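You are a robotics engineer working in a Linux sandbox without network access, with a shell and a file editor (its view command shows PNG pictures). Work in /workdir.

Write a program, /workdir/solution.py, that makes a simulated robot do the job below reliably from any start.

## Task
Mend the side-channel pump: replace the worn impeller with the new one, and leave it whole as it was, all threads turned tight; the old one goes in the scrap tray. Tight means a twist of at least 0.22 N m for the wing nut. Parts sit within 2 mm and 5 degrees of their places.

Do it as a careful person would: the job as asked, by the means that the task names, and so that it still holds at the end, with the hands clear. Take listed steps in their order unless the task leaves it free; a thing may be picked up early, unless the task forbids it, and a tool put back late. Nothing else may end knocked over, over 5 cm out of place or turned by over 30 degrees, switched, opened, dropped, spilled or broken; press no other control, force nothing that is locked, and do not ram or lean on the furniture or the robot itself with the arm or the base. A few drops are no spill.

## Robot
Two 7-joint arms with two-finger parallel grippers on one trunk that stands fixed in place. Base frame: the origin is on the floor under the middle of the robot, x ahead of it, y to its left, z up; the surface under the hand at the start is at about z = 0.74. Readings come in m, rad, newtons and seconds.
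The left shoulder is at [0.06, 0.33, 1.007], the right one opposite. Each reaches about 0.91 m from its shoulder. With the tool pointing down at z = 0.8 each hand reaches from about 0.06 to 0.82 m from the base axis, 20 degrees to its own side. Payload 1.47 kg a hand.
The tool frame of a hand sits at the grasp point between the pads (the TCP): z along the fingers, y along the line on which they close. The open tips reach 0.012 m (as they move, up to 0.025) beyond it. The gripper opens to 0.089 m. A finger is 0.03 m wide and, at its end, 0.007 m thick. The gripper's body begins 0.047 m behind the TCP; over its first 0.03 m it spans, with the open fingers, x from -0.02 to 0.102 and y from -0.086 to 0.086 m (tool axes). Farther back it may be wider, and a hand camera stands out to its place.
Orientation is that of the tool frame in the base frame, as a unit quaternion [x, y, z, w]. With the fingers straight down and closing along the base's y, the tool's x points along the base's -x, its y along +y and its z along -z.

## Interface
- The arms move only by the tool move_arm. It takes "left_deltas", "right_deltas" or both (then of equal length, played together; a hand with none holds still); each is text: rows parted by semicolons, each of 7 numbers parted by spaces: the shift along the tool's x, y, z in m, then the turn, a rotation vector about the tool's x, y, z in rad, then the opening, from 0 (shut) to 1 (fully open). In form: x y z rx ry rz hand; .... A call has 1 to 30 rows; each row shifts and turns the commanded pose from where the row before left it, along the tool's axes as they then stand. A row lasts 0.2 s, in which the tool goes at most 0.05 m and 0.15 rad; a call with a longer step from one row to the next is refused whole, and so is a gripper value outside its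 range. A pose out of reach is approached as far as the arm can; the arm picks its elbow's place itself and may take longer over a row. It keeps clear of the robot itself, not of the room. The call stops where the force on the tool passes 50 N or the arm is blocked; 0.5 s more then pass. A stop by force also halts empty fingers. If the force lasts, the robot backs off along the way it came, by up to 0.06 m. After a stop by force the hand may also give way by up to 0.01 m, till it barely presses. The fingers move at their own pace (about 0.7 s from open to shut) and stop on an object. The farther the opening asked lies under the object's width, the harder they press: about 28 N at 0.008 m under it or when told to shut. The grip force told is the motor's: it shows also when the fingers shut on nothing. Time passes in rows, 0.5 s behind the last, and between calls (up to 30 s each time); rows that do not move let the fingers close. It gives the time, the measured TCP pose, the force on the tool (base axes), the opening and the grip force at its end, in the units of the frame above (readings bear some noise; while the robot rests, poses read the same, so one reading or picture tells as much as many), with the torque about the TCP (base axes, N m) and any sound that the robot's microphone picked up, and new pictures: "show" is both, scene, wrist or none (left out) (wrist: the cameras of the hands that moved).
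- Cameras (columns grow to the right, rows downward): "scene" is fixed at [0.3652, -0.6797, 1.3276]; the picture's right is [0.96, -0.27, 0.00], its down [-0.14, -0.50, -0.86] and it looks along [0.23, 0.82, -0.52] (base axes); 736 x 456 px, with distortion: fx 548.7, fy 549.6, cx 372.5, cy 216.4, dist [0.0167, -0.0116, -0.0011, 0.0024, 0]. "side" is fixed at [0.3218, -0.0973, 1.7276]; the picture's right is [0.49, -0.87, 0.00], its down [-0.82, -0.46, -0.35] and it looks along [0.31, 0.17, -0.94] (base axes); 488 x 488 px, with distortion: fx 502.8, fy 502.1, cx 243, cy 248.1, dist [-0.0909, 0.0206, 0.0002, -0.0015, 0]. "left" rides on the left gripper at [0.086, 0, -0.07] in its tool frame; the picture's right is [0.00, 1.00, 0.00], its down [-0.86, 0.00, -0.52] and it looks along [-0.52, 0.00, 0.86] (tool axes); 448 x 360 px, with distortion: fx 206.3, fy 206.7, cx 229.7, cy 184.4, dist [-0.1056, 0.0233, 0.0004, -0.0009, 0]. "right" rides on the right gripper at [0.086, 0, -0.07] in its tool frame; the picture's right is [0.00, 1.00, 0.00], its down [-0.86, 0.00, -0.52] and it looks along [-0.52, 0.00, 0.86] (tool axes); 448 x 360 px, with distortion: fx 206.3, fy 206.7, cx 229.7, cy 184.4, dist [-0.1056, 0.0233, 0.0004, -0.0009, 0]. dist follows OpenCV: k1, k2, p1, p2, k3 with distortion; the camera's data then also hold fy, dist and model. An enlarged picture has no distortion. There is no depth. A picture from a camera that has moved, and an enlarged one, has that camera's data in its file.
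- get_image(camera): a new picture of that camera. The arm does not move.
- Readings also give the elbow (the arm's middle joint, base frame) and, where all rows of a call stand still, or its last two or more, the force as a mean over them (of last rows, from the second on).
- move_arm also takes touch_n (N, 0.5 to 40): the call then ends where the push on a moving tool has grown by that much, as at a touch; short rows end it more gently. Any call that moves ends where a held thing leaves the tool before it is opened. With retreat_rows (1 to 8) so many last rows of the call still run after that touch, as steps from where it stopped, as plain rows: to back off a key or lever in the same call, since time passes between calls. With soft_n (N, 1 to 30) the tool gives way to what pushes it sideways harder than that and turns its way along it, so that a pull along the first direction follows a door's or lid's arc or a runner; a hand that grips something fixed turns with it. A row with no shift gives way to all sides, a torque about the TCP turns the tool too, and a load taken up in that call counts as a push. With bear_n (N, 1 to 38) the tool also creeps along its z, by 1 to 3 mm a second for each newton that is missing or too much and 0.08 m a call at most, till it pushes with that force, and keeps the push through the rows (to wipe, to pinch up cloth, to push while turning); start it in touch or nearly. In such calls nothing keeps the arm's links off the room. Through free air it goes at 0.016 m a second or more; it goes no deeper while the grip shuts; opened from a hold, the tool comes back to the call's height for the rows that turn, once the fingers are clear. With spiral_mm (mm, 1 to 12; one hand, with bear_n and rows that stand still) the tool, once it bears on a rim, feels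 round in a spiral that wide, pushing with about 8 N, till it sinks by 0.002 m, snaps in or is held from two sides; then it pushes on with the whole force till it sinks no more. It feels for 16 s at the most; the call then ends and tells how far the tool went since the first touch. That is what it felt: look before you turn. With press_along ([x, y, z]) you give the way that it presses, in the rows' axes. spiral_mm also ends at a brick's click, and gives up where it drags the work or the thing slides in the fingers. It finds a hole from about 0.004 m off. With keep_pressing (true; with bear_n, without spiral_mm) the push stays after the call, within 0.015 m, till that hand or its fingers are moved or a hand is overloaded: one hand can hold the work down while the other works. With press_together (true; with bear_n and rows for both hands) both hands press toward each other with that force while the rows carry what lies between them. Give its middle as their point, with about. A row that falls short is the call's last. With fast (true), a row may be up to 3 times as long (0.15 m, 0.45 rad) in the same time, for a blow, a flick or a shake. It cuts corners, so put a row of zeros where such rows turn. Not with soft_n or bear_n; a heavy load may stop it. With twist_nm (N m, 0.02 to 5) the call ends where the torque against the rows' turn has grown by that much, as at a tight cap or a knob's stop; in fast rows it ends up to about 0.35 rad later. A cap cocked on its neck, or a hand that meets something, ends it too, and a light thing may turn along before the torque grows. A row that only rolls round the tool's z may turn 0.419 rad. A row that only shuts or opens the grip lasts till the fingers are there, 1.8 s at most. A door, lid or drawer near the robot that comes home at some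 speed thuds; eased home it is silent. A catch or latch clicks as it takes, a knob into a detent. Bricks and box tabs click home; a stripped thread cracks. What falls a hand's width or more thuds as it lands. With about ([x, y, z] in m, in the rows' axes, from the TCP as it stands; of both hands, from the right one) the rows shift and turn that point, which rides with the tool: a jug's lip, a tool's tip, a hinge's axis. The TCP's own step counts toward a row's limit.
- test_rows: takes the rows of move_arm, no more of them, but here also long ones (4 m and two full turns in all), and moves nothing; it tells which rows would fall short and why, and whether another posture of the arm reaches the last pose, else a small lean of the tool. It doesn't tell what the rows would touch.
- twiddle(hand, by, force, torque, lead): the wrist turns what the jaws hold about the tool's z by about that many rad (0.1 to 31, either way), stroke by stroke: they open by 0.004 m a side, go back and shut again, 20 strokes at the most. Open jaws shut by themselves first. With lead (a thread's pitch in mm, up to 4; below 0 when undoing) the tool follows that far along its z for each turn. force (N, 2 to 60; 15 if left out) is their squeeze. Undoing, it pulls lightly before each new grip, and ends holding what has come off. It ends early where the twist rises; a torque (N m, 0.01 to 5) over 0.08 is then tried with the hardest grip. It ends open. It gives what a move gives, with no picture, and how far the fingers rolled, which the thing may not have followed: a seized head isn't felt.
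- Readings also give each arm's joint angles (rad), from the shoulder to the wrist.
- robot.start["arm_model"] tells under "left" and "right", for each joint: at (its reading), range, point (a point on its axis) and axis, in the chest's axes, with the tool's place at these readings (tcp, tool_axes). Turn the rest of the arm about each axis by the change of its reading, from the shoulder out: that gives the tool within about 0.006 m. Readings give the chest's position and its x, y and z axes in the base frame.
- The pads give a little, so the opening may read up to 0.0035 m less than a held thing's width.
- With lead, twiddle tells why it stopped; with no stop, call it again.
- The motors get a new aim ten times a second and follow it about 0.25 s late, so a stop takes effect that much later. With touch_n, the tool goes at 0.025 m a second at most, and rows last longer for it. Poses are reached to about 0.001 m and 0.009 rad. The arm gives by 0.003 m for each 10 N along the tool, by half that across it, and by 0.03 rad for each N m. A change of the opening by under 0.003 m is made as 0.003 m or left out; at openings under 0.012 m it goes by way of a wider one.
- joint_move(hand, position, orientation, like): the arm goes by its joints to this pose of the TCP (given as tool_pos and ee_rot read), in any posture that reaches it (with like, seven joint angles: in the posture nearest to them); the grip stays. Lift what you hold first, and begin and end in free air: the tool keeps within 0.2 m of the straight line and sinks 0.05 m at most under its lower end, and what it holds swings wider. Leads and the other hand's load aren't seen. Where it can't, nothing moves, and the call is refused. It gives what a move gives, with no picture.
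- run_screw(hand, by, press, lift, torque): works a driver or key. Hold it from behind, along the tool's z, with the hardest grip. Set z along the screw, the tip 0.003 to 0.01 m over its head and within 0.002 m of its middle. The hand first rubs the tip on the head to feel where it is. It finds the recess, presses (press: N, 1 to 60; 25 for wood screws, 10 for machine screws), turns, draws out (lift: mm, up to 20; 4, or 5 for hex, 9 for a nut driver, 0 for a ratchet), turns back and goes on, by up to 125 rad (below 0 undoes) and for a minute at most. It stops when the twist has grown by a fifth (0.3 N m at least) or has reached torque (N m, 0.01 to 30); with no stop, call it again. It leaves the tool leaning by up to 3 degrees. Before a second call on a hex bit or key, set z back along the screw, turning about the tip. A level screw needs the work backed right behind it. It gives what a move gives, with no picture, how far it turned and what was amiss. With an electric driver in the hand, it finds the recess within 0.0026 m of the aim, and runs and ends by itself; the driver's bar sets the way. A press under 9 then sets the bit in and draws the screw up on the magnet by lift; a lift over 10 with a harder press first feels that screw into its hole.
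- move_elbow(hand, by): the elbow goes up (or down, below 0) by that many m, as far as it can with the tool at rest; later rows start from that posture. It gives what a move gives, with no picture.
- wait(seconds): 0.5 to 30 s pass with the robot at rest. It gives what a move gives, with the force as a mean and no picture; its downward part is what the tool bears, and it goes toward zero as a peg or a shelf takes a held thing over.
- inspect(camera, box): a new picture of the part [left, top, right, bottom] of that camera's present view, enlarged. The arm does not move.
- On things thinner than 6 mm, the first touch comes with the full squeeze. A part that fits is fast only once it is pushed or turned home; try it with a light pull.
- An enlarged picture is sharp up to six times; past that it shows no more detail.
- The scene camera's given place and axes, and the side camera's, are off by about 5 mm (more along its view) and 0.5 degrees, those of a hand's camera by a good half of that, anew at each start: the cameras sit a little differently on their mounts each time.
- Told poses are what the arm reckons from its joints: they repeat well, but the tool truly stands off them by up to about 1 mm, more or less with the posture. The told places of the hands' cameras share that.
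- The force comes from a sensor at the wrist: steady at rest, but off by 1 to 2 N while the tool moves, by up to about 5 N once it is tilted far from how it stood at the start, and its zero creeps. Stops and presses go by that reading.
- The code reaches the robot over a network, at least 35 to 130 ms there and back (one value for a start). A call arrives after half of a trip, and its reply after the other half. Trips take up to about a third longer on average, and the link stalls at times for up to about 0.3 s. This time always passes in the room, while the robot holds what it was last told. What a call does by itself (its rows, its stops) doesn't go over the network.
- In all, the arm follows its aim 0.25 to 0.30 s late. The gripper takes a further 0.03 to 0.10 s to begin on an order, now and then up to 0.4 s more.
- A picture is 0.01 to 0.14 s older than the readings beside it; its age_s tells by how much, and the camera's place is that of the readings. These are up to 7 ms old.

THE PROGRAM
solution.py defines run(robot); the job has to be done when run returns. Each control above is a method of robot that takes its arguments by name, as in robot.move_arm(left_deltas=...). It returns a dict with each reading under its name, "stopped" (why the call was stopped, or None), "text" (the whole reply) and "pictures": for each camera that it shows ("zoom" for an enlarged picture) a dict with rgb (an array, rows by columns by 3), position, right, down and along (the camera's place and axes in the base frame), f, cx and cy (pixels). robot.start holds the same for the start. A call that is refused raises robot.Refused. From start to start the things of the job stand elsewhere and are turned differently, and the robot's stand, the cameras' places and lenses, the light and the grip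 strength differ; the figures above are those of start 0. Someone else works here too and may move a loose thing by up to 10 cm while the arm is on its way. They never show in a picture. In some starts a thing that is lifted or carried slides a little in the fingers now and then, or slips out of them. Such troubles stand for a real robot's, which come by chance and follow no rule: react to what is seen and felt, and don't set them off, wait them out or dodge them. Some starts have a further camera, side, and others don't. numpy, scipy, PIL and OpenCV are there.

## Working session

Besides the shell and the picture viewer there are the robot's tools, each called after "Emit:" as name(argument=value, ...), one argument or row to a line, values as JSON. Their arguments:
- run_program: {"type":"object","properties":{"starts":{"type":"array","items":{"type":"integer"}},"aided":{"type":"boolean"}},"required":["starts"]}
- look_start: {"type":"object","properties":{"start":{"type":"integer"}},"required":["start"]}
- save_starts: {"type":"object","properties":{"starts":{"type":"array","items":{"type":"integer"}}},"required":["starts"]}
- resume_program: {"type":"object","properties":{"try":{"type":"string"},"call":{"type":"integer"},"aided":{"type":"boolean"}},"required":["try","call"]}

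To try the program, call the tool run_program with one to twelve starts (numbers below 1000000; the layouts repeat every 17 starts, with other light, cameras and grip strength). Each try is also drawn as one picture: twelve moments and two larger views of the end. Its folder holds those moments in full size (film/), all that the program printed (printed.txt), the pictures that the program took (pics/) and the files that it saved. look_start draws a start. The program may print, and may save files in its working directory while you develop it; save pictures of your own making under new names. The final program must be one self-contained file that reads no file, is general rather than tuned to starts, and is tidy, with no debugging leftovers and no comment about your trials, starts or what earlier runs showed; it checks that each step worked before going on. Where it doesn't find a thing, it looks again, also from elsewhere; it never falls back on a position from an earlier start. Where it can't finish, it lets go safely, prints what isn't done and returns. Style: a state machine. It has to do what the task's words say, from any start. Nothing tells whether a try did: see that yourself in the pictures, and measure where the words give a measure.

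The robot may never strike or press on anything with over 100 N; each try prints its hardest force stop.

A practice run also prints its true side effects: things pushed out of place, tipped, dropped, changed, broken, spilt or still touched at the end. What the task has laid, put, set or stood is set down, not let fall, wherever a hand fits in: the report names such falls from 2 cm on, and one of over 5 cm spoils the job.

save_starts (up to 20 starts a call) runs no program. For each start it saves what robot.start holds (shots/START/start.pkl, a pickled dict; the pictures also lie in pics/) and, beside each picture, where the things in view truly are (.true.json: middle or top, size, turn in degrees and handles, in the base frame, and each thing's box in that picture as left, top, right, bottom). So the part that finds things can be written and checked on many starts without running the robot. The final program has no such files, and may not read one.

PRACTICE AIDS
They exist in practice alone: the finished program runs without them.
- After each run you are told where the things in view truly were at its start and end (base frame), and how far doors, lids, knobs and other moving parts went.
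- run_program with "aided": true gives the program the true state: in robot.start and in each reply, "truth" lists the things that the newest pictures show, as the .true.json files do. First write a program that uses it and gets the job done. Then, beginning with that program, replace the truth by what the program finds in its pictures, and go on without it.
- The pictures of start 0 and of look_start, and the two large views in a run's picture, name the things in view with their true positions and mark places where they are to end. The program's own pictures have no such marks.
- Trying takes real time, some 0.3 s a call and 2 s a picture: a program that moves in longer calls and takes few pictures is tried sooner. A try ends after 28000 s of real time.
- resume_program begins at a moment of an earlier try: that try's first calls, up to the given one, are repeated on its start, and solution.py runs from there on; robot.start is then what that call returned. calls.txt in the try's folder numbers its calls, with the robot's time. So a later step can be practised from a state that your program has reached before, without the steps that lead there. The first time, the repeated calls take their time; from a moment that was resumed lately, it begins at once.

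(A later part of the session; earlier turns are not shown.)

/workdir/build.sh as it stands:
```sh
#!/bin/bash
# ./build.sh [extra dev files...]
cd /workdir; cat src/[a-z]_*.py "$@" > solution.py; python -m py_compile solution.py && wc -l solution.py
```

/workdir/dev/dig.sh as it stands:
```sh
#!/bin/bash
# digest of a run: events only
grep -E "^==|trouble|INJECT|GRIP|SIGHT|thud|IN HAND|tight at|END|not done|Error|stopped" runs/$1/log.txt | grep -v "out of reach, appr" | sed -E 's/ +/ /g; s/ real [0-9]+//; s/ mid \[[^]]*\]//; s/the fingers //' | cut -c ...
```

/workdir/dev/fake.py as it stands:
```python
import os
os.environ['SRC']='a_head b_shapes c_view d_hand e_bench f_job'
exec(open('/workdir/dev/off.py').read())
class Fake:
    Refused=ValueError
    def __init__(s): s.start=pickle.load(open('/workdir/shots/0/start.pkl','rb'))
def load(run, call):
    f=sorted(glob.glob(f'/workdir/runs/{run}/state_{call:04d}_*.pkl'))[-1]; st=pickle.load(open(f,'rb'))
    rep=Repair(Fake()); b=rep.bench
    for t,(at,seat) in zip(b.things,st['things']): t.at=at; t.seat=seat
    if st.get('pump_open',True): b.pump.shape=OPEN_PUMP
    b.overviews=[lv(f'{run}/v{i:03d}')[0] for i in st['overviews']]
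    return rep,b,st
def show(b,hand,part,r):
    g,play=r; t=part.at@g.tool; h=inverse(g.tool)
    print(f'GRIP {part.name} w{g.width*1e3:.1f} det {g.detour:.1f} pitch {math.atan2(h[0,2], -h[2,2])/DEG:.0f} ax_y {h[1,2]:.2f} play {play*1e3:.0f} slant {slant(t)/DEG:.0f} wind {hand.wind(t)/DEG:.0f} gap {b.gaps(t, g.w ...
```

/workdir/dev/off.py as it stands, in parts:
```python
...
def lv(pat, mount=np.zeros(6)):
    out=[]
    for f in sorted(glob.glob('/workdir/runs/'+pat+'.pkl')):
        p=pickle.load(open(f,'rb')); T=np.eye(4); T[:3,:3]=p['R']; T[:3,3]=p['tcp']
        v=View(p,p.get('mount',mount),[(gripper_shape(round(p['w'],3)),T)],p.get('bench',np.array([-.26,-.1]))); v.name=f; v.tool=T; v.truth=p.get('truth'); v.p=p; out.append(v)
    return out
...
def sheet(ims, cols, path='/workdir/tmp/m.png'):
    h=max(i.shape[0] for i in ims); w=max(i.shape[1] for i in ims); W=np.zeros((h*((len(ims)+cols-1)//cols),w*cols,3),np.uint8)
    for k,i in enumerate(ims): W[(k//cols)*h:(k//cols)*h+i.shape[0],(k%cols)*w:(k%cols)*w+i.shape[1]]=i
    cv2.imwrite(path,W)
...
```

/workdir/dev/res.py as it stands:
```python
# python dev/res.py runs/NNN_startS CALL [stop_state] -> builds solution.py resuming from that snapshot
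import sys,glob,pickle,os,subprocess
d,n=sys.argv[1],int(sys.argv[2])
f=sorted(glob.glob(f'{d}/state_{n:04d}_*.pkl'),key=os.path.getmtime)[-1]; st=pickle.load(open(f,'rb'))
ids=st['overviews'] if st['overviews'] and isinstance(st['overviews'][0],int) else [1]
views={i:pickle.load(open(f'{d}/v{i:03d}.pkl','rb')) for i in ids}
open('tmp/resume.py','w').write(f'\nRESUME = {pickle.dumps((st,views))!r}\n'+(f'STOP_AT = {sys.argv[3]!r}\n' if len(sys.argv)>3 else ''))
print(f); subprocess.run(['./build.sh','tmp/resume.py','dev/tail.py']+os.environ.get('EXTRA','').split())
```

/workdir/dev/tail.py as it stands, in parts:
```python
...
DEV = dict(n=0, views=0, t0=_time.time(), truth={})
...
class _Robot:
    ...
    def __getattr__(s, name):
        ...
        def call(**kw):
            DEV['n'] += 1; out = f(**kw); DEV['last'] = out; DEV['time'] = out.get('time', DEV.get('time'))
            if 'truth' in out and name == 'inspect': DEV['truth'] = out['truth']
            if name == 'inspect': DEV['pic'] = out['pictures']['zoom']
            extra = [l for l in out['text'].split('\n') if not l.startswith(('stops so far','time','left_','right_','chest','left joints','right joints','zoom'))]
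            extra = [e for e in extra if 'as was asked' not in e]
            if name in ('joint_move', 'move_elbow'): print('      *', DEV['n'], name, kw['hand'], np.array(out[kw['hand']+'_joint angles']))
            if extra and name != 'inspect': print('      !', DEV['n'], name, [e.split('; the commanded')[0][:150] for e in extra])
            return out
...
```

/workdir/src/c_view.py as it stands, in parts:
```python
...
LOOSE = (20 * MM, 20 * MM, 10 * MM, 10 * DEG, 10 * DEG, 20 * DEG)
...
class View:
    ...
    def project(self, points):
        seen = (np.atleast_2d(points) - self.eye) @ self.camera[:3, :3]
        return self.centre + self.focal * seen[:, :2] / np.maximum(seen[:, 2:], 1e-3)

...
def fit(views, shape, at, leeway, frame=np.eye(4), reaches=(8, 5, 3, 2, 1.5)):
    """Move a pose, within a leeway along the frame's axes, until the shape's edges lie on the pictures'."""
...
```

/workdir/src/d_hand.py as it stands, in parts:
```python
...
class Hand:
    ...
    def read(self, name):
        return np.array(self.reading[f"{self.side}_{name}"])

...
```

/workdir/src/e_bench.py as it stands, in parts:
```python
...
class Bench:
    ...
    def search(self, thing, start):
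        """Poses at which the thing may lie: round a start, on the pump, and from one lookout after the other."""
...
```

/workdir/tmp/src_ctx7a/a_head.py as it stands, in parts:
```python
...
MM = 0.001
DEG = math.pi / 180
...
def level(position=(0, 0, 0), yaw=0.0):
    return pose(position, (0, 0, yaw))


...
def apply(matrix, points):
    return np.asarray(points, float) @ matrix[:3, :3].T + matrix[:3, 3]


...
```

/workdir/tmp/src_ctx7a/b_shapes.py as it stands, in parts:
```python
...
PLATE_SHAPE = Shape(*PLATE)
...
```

```bash
cd /workdir && dev/dig.sh 024_start219 170; python dev/res.py runs/022_start216 188 fit_new
```

```text
== fit_plate call 286 t=None
 SIGHT port plate False [([0.415, 0.172, 0.75], -105.0, 178)]
 SIGHT port plate True [415.8 172.1 758.9] y164.2 t178.6 low 740.0 [([0.415, 0.172, 0.75], -105.0, 178)]
 GRIP port plate left w85 pitch 145 det 11.4 play 20 slant 36 wind 277 lean 0 gap 11.1
 SIGHT port plate True [384. 196.4 740. ] y153.8 t0.0 low 740.0 [([0.383, 0.197, 0.749], -116.0, 0)]
 GRIP port plate left w42 pitch -0 det 0.0 play 20 slant 0 wind 36 lean 0 gap 20.0
 IN HAND True port plate [ 1.67 0.83 31.5 ] askew 0.3
 SIGHT port plate True [621.6 150.6 783.1] y-0.5 t0.6 low 782.6 [([0.62, 0.151, 0.793], 90.0, 0)]
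END 334 565.3
1784 solution.py
runs/022_start216/state_0188_scrap_worn.pkl
```

Emit:
resume_program(
  try="runs/022_start216",
  call=188,
  aided=true,
)

```text
start 216: the program ran to its end; ended at 433 s after 51 calls; force stops 0; side effects: none; picture: runs/025_start216/film.png
truly, at the start (base frame, m): new impeller middle [0.648, 0.023, 0.754], turned -74.0 degrees; port plate middle [0.62, 0.15, 0.793], turned -90.0 degrees; pump cover middle [0.62, 0.15, 0.808], turned -90.0 degrees; wing nut middle [0.62, 0.212, 0.818], turned -90.0 degrees; wing nut middle [0.62, 0.088, 0.818], turned -90.0 degrees; scrap tray top [0.64, -0.2, 0.744], turned 90.0 degrees; scrap tray middle [0.64, -0.2, 0.757], turned -90.0 degrees
truly, at the end (base frame, m): new impeller middle [0.648, 0.023, 0.754], turned -74.0 degrees; port plate middle [0.57, 0.36, 0.749], turned -71.0 degrees; pump cover middle [0.485, 0.053, 0.759], turned -105.0 degrees; wing nut middle [0.479, 0.15, 0.75], turned -111.0 degrees; wing nut middle [0.495, 0.245, 0.75], turned -14.0 degrees; worn impeller middle [0.638, -0.2, 0.758], turned -63.0 degrees; scrap tray top [0.64, -0.2, 0.744], turned 90.0 degrees; leaflet middle [0.832, 0.26, 0.873], turned -88.0 degrees; scrap tray middle [0.64, -0.2, 0.757], turned -90.0 degrees; carton of drain cocks middle [0.975, -0.47, 0.77], turned -95.0 degrees
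END 239 433.1 real 137
```

```bash
cd /workdir && dev/dig.sh 025_start216 170
```

```text
== scrap_worn call 191 t=None
 SIGHT worn impeller False [([0.434, 0.112, 0.754], 162.0, 180)]
 SIGHT worn impeller True [433.8 112.3 768.1] y-108.5 t179.6 low 740.0 [([0.434, 0.112, 0.754], 162.0, 180)]
 GRIP worn impeller right w62 pitch 135 det 10.7 play 20 slant 45 wind 54 lean 0 gap 13.1
 SIGHT worn impeller True [349. -4.5 740. ] y63.8 t0.0 low 740.0 [([0.35, -0.005, 0.754], -26.0, 0)]
 GRIP worn impeller right w24 pitch -0 det 0.0 play 20 slant 0 wind 35 lean 0 gap 20.0
 SIGHT worn impeller True [ 637.5 -198.8 744. ] y26.3 t0.0 low 744.0 [([0.638, -0.2, 0.758], -63.0, 0)]
 SIGHT scrap tray True [ 638.9 -198.8 739.9] y179.8 t0.0 low 739.9 [([0.64, -0.2, 0.757], -90.0, 0)]
END 239 433.1
```

```bash
cd /workdir && cat > tmp/t8.py <<'EOF'
exec(open('/workdir/dev/fake.py').read())
import re
ims=[]
for run,log in (('021_start173','printed.txt'),('021_start176','printed.txt')):
    L=[l for l in open(f'runs/{run}/{log}') if 'recog' in l and 'port plate' in l]
    for l in L[:3]:
        m=re.search(r'recog v(\d+) .*?\[(.*?)\] y(\S+) t',l); v=lv(f'{run}/v{int(m.group(1)):03d}')[0]
        at=level(np.array(list(map(float,m.group(2).split())))*MM,float(m.group(3))*DEG)
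        at=fit([v],PLATE_SHAPE,at,LOOSE)
        xs,ys=np.meshgrid(np.linspace(-46,46,368),np.linspace(-78,78,624))
        P=apply(at,np.column_stack([xs.ravel(),ys.ravel(),np.full(xs.size,5.2)])*MM)
        px=v.project(P).reshape(624,368,2).astype(np.float32)
        ims.append(cv2.remap(v.rgb[...,::-1].copy(),px,None,cv2.INTER_CUBIC)[::1])
sheet([cv2.resize(i,None,fx=.7,fy=.7) for i in ims],6)
EOF
python tmp/t8.py; ls runs/*/pics | head -0; ls tmp/*.png | head -20
```

```text
tmp/m.png
tmp/m2.png
tmp/o.png
tmp/scene_a.png
tmp/scene_b.png
tmp/scene_c.png
tmp/side_a.png
```

View /workdir/tmp/m.png

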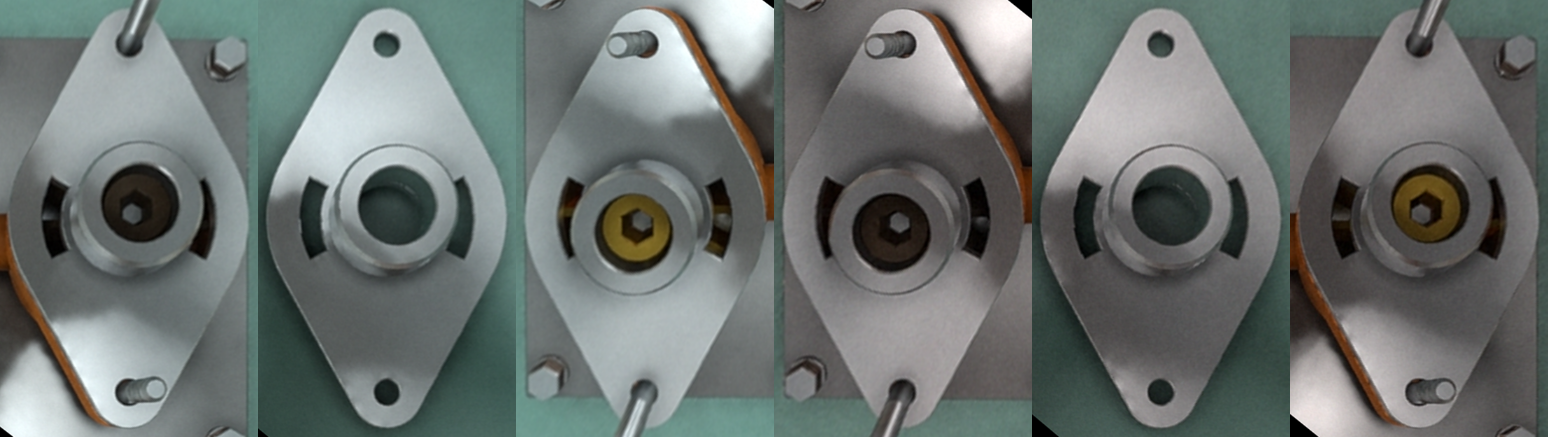

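```bash
cd /workdir && python - <<'EOF'
def sub(p, a, b):
    s=open(p).read(); assert s.count(a)==1, (p,a,s.count(a)); open(p,'w').write(s.replace(a,b))
sub('dev/tail.py',"            DEV['n'] += 1; out","            if _time.time() - DEV['t0'] > globals().get('REAL_CAP', 4200): raise SystemExit('dev time cap')\n            DEV['n'] += 1; out")
EOF
./build.sh dev/tail.py; cp -r src tmp/src_ctx7b
cat > dev/sum.sh <<'EOF'
#!/bin/bash
# one line per trouble for all tries of a run number
for d in runs/$1_*; do f=$d/log.txt; [ -f $f ] || f=$d/printed.txt
echo "${d#runs/}: $(grep -E '^==|^trouble|^not done|^END' $f | awk '/^==/{s=$2; next} /^trouble/{t=substr($0,10); gsub(/the /,"",t); sub(/ out of fingers/,"",t); sub(/injected/,"inj",t); printf "[%s: %s] ", s, substr(t,1,60); next} {printf "%s ", substr($0,1,40)}')"; done
EOF
chmod +x dev/sum.sh
```

```text
1782 solution.py
```

Emit:
run_program(
  starts=[301,302,303,304,305,306,307,308,309,310,311,312],
  aided=true,
)

```text
start 301: the program ran to its end; ended at 673 s after 391 calls; force stops 0; side effects: none; picture: runs/026_start301/film.png
truly, at the start (base frame, m): new impeller middle [0.648, 0.023, 0.754], turned -74.0 degrees; port plate middle [0.62, 0.15, 0.793], turned -90.0 degrees; pump cover middle [0.62, 0.15, 0.808], turned -90.0 degrees; wing nut middle [0.62, 0.212, 0.818], turned -90.0 degrees; wing nut middle [0.62, 0.088, 0.818], turned -90.0 degrees; worn impeller middle [0.62, 0.15, 0.784], turned -90.0 degrees; scrap tray top [0.64, -0.2, 0.744], turned 90.0 degrees; scrap tray middle [0.64, -0.2, 0.757], turned -90.0 degrees; leaflet middle [0.832, 0.26, 0.873], turned -88.0 degrees
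truly, at the end (base frame, m): new impeller middle [0.62, 0.15, 0.784], turned -90.0 degrees; port plate middle [0.62, 0.151, 0.793], turned -90.0 degrees; pump cover middle [0.62, 0.15, 0.808], turned -90.0 degrees; wing nut middle [0.62, 0.212, 0.818], turned 156.0 degrees; wing nut middle [0.62, 0.088, 0.818], turned -42.0 degrees; worn impeller middle [0.639, -0.199, 0.758], turned -146.0 degrees; scrap tray top [0.64, -0.2, 0.744], turned 90.0 degrees; scrap tray middle [0.64, -0.2, 0.757], turned -90.0 degrees; leaflet middle [0.832, 0.26, 0.873], turned -88.0 degrees; carton of drain cocks middle [0.975, -0.47, 0.77], turned -95.0 degrees
a wing nut is tight at 0.56 N m
a wing nut is tight at 0.61 N m
END 391 673.2 real 1107

start 302: the program ran to its end; ended at 675 s after 382 calls; force stops 0; side effects: none; picture: runs/026_start302/film.png
truly, at the start (base frame, m): new impeller middle [0.504, 0.106, 0.754], turned 136.0 degrees; port plate middle [0.62, 0.25, 0.793], turned -90.0 degrees; pump cover middle [0.62, 0.25, 0.808], turned -90.0 degrees; wing nut middle [0.62, 0.312, 0.818], turned -90.0 degrees; wing nut middle [0.62, 0.188, 0.818], turned -90.0 degrees; worn impeller middle [0.62, 0.25, 0.784], turned -90.0 degrees; scrap tray top [0.64, -0.1, 0.744], turned 90.0 degrees; scrap tray middle [0.64, -0.1, 0.757], turned -90.0 degrees
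truly, at the end (base frame, m): new impeller middle [0.62, 0.25, 0.784], turned 150.0 degrees; port plate middle [0.62, 0.25, 0.793], turned -90.0 degrees; pump cover middle [0.62, 0.25, 0.808], turned -90.0 degrees; wing nut middle [0.62, 0.312, 0.818], turned 171.0 degrees; wing nut middle [0.62, 0.188, 0.818], turned -27.0 degrees; worn impeller middle [0.639, -0.102, 0.758], turned -135.0 degrees; scrap tray top [0.64, -0.1, 0.744], turned 90.0 degrees; leaflet middle [0.849, 0.275, 0.873], turned -103.0 degrees; scrap tray middle [0.64, -0.1, 0.757], turned -90.0 degrees
a wing nut is tight at 0.47 N m
a wing nut is tight at 0.45 N m
END 382 675.1 real 1080

start 303: the program ran to its end; ended at 690 s after 387 calls; force stops 0; side effects: none; picture: runs/026_start303/film.png
truly, at the start (base frame, m): new impeller middle [0.609, 0.062, 0.754], turned -98.0 degrees; port plate middle [0.72, 0.2, 0.793], turned -90.0 degrees; pump cover middle [0.72, 0.2, 0.808], turned -90.0 degrees; wing nut middle [0.72, 0.262, 0.818], turned -90.0 degrees; wing nut middle [0.72, 0.138, 0.818], turned -90.0 degrees; worn impeller middle [0.72, 0.2, 0.784], turned -90.0 degrees; scrap tray top [0.74, -0.15, 0.744], turned 90.0 degrees
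truly, at the end (base frame, m): new impeller middle [0.72, 0.2, 0.784], turned -91.0 degrees; port plate middle [0.72, 0.2, 0.793], turned -90.0 degrees; pump cover middle [0.72, 0.2, 0.808], turned -90.0 degrees; wing nut middle [0.72, 0.262, 0.818], turned 166.0 degrees; wing nut middle [0.72, 0.138, 0.818], turned -33.0 degrees; worn impeller middle [0.739, -0.148, 0.758], turned -140.0 degrees; scrap tray top [0.74, -0.15, 0.744], turned 90.0 degrees; leaflet middle [0.943, 0.313, 0.873], turned -97.0 degrees; scrap tray middle [0.74, -0.15, 0.757], turned -90.0 degrees
a wing nut is tight at 0.65 N m
a wing nut is tight at 0.55 N m
END 387 689.9 real 1129

start 304: the program ran to its end; ended at 741 s after 419 calls; force stops 0; side effects: none; picture: runs/026_start304/film.png
truly, at the start (base frame, m): new impeller middle [0.71, -0.015, 0.754], turned -85.0 degrees; port plate middle [0.62, 0.15, 0.793], turned -90.0 degrees; pump cover middle [0.62, 0.15, 0.808], turned -90.0 degrees; wing nut middle [0.62, 0.212, 0.818], turned -90.0 degrees; wing nut middle [0.62, 0.088, 0.818], turned -90.0 degrees; worn impeller middle [0.62, 0.15, 0.784], turned -90.0 degrees; scrap tray top [0.64, -0.2, 0.744], turned 90.0 degrees; scrap tray middle [0.64, -0.2, 0.757], turned -90.0 degrees
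truly, at the end (base frame, m): new impeller middle [0.62, 0.15, 0.784], turned -90.0 degrees; port plate middle [0.62, 0.15, 0.793], turned -90.0 degrees; pump cover middle [0.62, 0.149, 0.808], turned -90.0 degrees; wing nut middle [0.62, 0.212, 0.818], turned 162.0 degrees; wing nut middle [0.62, 0.088, 0.818], turned -39.0 degrees; worn impeller middle [0.64, -0.204, 0.758], turned -130.0 degrees; scrap tray top [0.64, -0.2, 0.744], turned 90.0 degrees; scrap tray middle [0.64, -0.2, 0.757], turned -90.0 degrees; carton of drain cocks middle [0.975, -0.47, 0.77], turned -95.0 degrees
a wing nut is tight at 0.44 N m
a wing nut is tight at 0.44 N m
END 419 740.7 real 1172

start 305: the program ran to its end; ended at 687 s after 378 calls; force stops 0; side effects: none; picture: runs/026_start305/film.png
truly, at the start (base frame, m): new impeller middle [0.478, 0.011, 0.754], turned 66.0 degrees; port plate middle [0.62, 0.05, 0.793], turned -90.0 degrees; pump cover middle [0.62, 0.05, 0.808], turned -90.0 degrees; wing nut middle [0.62, 0.112, 0.818], turned -90.0 degrees; wing nut middle [0.62, -0.012, 0.818], turned -90.0 degrees; worn impeller middle [0.62, 0.05, 0.784], turned -90.0 degrees; scrap tray top [0.635, -0.16, 0.744], turned 0.0 degrees; scrap tray middle [0.635, -0.16, 0.757], turned 180.0 degrees
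truly, at the end (base frame, m): new impeller middle [0.62, 0.05, 0.784], turned 90.0 degrees; port plate middle [0.621, 0.051, 0.793], turned -90.0 degrees; pump cover middle [0.621, 0.051, 0.808], turned -90.0 degrees; wing nut middle [0.62, 0.112, 0.818], turned -34.0 degrees; wing nut middle [0.62, -0.012, 0.818], turned -46.0 degrees; worn impeller middle [0.636, -0.158, 0.758], turned -122.0 degrees; scrap tray top [0.635, -0.16, 0.744], turned 0.0 degrees; scrap tray middle [0.635, -0.16, 0.757], turned 180.0 degrees
a wing nut is tight at 0.53 N m
a wing nut is tight at 0.44 N m
END 378 687.1 real 1095

start 306: the program ran to its end; ended at 704 s after 393 calls; force stops 0; side effects: none; picture: runs/026_start306/film.png
truly, at the start (base frame, m): new impeller middle [0.596, -0.044, 0.754], turned -140.0 degrees; port plate middle [0.62, 0.15, 0.793], turned -90.0 degrees; pump cover middle [0.62, 0.15, 0.808], turned -90.0 degrees; wing nut middle [0.62, 0.212, 0.818], turned -90.0 degrees; wing nut middle [0.62, 0.088, 0.818], turned -90.0 degrees; worn impeller middle [0.62, 0.15, 0.784], turned -90.0 degrees; scrap tray top [0.64, -0.2, 0.744], turned 90.0 degrees; scrap tray middle [0.64, -0.2, 0.757], turned -90.0 degrees
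truly, at the end (base frame, m): new impeller middle [0.62, 0.15, 0.784], turned -152.0 degrees; port plate middle [0.62, 0.15, 0.793], turned -90.0 degrees; pump cover middle [0.62, 0.15, 0.808], turned -90.0 degrees; wing nut middle [0.62, 0.212, 0.818], turned 160.0 degrees; wing nut middle [0.62, 0.088, 0.818], turned -37.0 degrees; worn impeller middle [0.641, -0.196, 0.758], turned -154.0 degrees; scrap tray top [0.64, -0.2, 0.744], turned 90.0 degrees; scrap tray middle [0.64, -0.2, 0.757], turned -90.0 degrees; leaflet middle [0.865, 0.191, 0.873], turned -88.0 degrees; carton of drain cocks middle [0.975, -0.47, 0.77], turned -95.0 degrees
a wing nut is tight at 0.66 N m
a wing nut is tight at 0.47 N m
END 393 703.9 real 1108

start 307: the program ran to its end; ended at 706 s after 391 calls; force stops 0; side effects: none; picture: runs/026_start307/film.png
truly, at the start (base frame, m): new impeller middle [0.611, -0.13, 0.754], turned 169.0 degrees; port plate middle [0.67, 0.05, 0.793], turned -90.0 degrees; pump cover middle [0.67, 0.05, 0.808], turned -90.0 degrees; wing nut middle [0.67, 0.112, 0.818], turned -90.0 degrees; wing nut middle [0.67, -0.012, 0.818], turned -90.0 degrees; worn impeller middle [0.67, 0.05, 0.784], turned -90.0 degrees; scrap tray top [0.69, -0.3, 0.744], turned 90.0 degrees; scrap tray middle [0.69, -0.3, 0.757], turned -90.0 degrees
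truly, at the end (base frame, m): new impeller middle [0.67, 0.05, 0.784], turned 151.0 degrees; port plate middle [0.67, 0.051, 0.793], turned -90.0 degrees; pump cover middle [0.67, 0.051, 0.808], turned -90.0 degrees; wing nut middle [0.67, 0.112, 0.818], turned 151.0 degrees; wing nut middle [0.67, -0.012, 0.818], turned -45.0 degrees; worn impeller middle [0.69, -0.3, 0.758], turned -132.0 degrees; scrap tray top [0.69, -0.3, 0.744], turned 90.0 degrees; scrap tray middle [0.69, -0.3, 0.757], turned -90.0 degrees
a wing nut is tight at 0.66 N m
a wing nut is tight at 0.45 N m
END 391 706.4 real 1120

start 308: the program ran to its end; ended at 675 s after 387 calls; force stops 0; side effects: none; picture: runs/026_start308/film.png
truly, at the start (base frame, m): new impeller middle [0.723, 0.115, 0.754], turned -70.0 degrees; port plate middle [0.62, 0.15, 0.793], turned -90.0 degrees; pump cover middle [0.62, 0.15, 0.808], turned -90.0 degrees; wing nut middle [0.62, 0.212, 0.818], turned -90.0 degrees; wing nut middle [0.62, 0.088, 0.818], turned -90.0 degrees; worn impeller middle [0.62, 0.15, 0.784], turned -90.0 degrees; scrap tray top [0.64, -0.2, 0.744], turned 90.0 degrees; scrap tray middle [0.64, -0.2, 0.757], turned -90.0 degrees
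truly, at the end (base frame, m): new impeller middle [0.62, 0.15, 0.784], turned -90.0 degrees; port plate middle [0.62, 0.15, 0.793], turned -90.0 degrees; pump cover middle [0.621, 0.15, 0.808], turned -90.0 degrees; wing nut middle [0.62, 0.212, 0.818], turned 159.0 degrees; wing nut middle [0.62, 0.088, 0.818], turned -43.0 degrees; worn impeller middle [0.64, -0.197, 0.758], turned -154.0 degrees; scrap tray top [0.64, -0.2, 0.744], turned 90.0 degrees; scrap tray middle [0.64, -0.2, 0.757], turned -90.0 degrees; carton of drain cocks middle [0.975, -0.47, 0.77], turned -95.0 degrees
a wing nut is tight at 0.55 N m
a wing nut is tight at 0.49 N m
END 387 674.6 real 1088

start 309: the program ran to its end; ended at 720 s after 405 calls; force stops 0; side effects: none; picture: runs/026_start309/film.png
truly, at the start (base frame, m): new impeller middle [0.446, -0.013, 0.754], turned 156.0 degrees; port plate middle [0.62, 0.15, 0.793], turned -90.0 degrees; pump cover middle [0.62, 0.15, 0.808], turned -90.0 degrees; wing nut middle [0.62, 0.212, 0.818], turned -90.0 degrees; wing nut middle [0.62, 0.088, 0.818], turned -90.0 degrees; worn impeller middle [0.62, 0.15, 0.784], turned -90.0 degrees; scrap tray top [0.64, -0.2, 0.744], turned 90.0 degrees; scrap tray middle [0.64, -0.2, 0.757], turned -90.0 degrees
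truly, at the end (base frame, m): new impeller middle [0.62, 0.15, 0.784], turned 150.0 degrees; port plate middle [0.62, 0.151, 0.793], turned -90.0 degrees; pump cover middle [0.62, 0.151, 0.808], turned -90.0 degrees; wing nut middle [0.62, 0.212, 0.818], turned 157.0 degrees; wing nut middle [0.62, 0.088, 0.818], turned -36.0 degrees; worn impeller middle [0.638, -0.204, 0.758], turned -156.0 degrees; scrap tray top [0.64, -0.2, 0.744], turned 90.0 degrees; scrap tray middle [0.64, -0.2, 0.757], turned -90.0 degrees; leaflet middle [0.845, 0.164, 0.873], turned -91.0 degrees; carton of drain cocks middle [0.975, -0.47, 0.77], turned -95.0 degrees
a wing nut is tight at 0.58 N m
a wing nut is tight at 0.58 N m
END 405 720.1 real 1177

start 310: the program ran to its end; ended at 690 s after 387 calls; force stops 0; side effects: none; picture: runs/026_start310/film.png
truly, at the start (base frame, m): new impeller middle [0.639, 0.12, 0.754], turned -59.0 degrees; port plate middle [0.72, 0.25, 0.793], turned -90.0 degrees; pump cover middle [0.72, 0.25, 0.808], turned -90.0 degrees; wing nut middle [0.72, 0.312, 0.818], turned -90.0 degrees; wing nut middle [0.72, 0.188, 0.818], turned -90.0 degrees; worn impeller middle [0.72, 0.25, 0.784], turned -90.0 degrees; scrap tray top [0.74, -0.1, 0.744], turned 90.0 degrees
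truly, at the end (base frame, m): new impeller middle [0.72, 0.251, 0.784], turned -30.0 degrees; port plate middle [0.72, 0.25, 0.793], turned -90.0 degrees; pump cover middle [0.72, 0.25, 0.808], turned -90.0 degrees; wing nut middle [0.72, 0.312, 0.818], turned 163.0 degrees; wing nut middle [0.72, 0.188, 0.818], turned -27.0 degrees; worn impeller middle [0.739, -0.097, 0.758], turned -129.0 degrees; scrap tray top [0.74, -0.1, 0.744], turned 90.0 degrees
a wing nut is tight at 0.46 N m
a wing nut is tight at 0.52 N m
END 387 690.2 real 1118

start 311: the program ran to its end; ended at 698 s after 409 calls; force stops 0; side effects: none; picture: runs/026_start311/film.png
truly, at the start (base frame, m): new impeller middle [0.647, -0.033, 0.754], turned -164.0 degrees; port plate middle [0.62, 0.15, 0.793], turned -90.0 degrees; pump cover middle [0.62, 0.15, 0.808], turned -90.0 degrees; wing nut middle [0.62, 0.212, 0.818], turned -90.0 degrees; wing nut middle [0.62, 0.088, 0.818], turned -90.0 degrees; worn impeller middle [0.62, 0.15, 0.784], turned -90.0 degrees; scrap tray top [0.64, -0.2, 0.744], turned 90.0 degrees; scrap tray middle [0.64, -0.2, 0.757], turned -90.0 degrees
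truly, at the end (base frame, m): new impeller middle [0.62, 0.15, 0.784], turned -151.0 degrees; port plate middle [0.62, 0.15, 0.793], turned -90.0 degrees; pump cover middle [0.62, 0.151, 0.808], turned -90.0 degrees; wing nut middle [0.62, 0.212, 0.818], turned 157.0 degrees; wing nut middle [0.62, 0.088, 0.818], turned -45.0 degrees; worn impeller middle [0.64, -0.202, 0.758], turned -157.0 degrees; scrap tray top [0.64, -0.2, 0.744], turned 90.0 degrees; scrap tray middle [0.64, -0.2, 0.757], turned -90.0 degrees; carton of drain cocks middle [0.975, -0.47, 0.77], turned -95.0 degrees
a wing nut is tight at 0.42 N m
a wing nut is tight at 0.60 N m
END 409 698.2 real 1153

start 312: the program ran to its end; ended at 687 s after 381 calls; force stops 0; side effects: none; picture: runs/026_start312/film.png
truly, at the start (base frame, m): new impeller middle [0.628, -0.02, 0.754], turned 73.0 degrees; port plate middle [0.67, 0.15, 0.793], turned -90.0 degrees; pump cover middle [0.67, 0.15, 0.808], turned -90.0 degrees; wing nut middle [0.67, 0.212, 0.818], turned -90.0 degrees; wing nut middle [0.67, 0.088, 0.818], turned -90.0 degrees; worn impeller middle [0.67, 0.15, 0.784], turned -90.0 degrees; scrap tray top [0.69, -0.2, 0.744], turned 90.0 degrees
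truly, at the end (base frame, m): new impeller middle [0.67, 0.15, 0.784], turned 90.0 degrees; port plate middle [0.67, 0.15, 0.793], turned -90.0 degrees; pump cover middle [0.67, 0.15, 0.808], turned -89.0 degrees; wing nut middle [0.67, 0.212, 0.818], turned 159.0 degrees; wing nut middle [0.67, 0.088, 0.818], turned -37.0 degrees; worn impeller middle [0.689, -0.199, 0.758], turned -132.0 degrees; scrap tray top [0.69, -0.2, 0.744], turned 90.0 degrees; scrap tray middle [0.69, -0.2, 0.757], turned -90.0 degrees; leaflet middle [0.849, 0.26, 0.873], turned -90.0 degrees
a wing nut is tight at 0.64 N m
a wing nut is tight at 0.54 N m
END 381 686.5 real 1091
```

```bash
cd /workdir && dev/sum.sh 026
```

```text
026_start301: END 391 673.2 real 1107 
026_start302: END 382 675.1 real 1080 
026_start303: END 387 689.9 real 1129 
026_start304: [lift_cover: cover slipped] END 419 740.7 real 1172 
026_start305: END 378 687.1 real 1095 
026_start306: [fit_new: fingers didn't close on new impeller] END 393 703.9 real 1108 
026_start307: END 391 706.4 real 1120 
026_start308: END 387 674.6 real 1088 
026_start309: [fit_new: fingers didn't close on new impeller] END 405 720.1 real 1177 
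026_start310: END 387 690.2 real 1118 
026_start311: [scrap_worn: fingers didn't close on worn impeller] END 409 698.2 real 1153 
026_start312: END 381 686.5 real 1091 
```

```bash
cd /workdir; ls; cat build.sh; wc -l src/*.py
```

```text
__pycache__
build.sh
dev
pics
runs
shots
solution.py
src
start0
tmp
#!/bin/bash
# ./build.sh [extra dev files...]
cd /workdir; cat src/[a-z]_*.py "$@" > solution.py; python -m py_compile solution.py && wc -l solution.py
   96 src/a_head.py
  175 src/b_shapes.py
  210 src/c_view.py
  287 src/d_hand.py
  462 src/e_bench.py
  431 src/f_job.py
 1661 total
```

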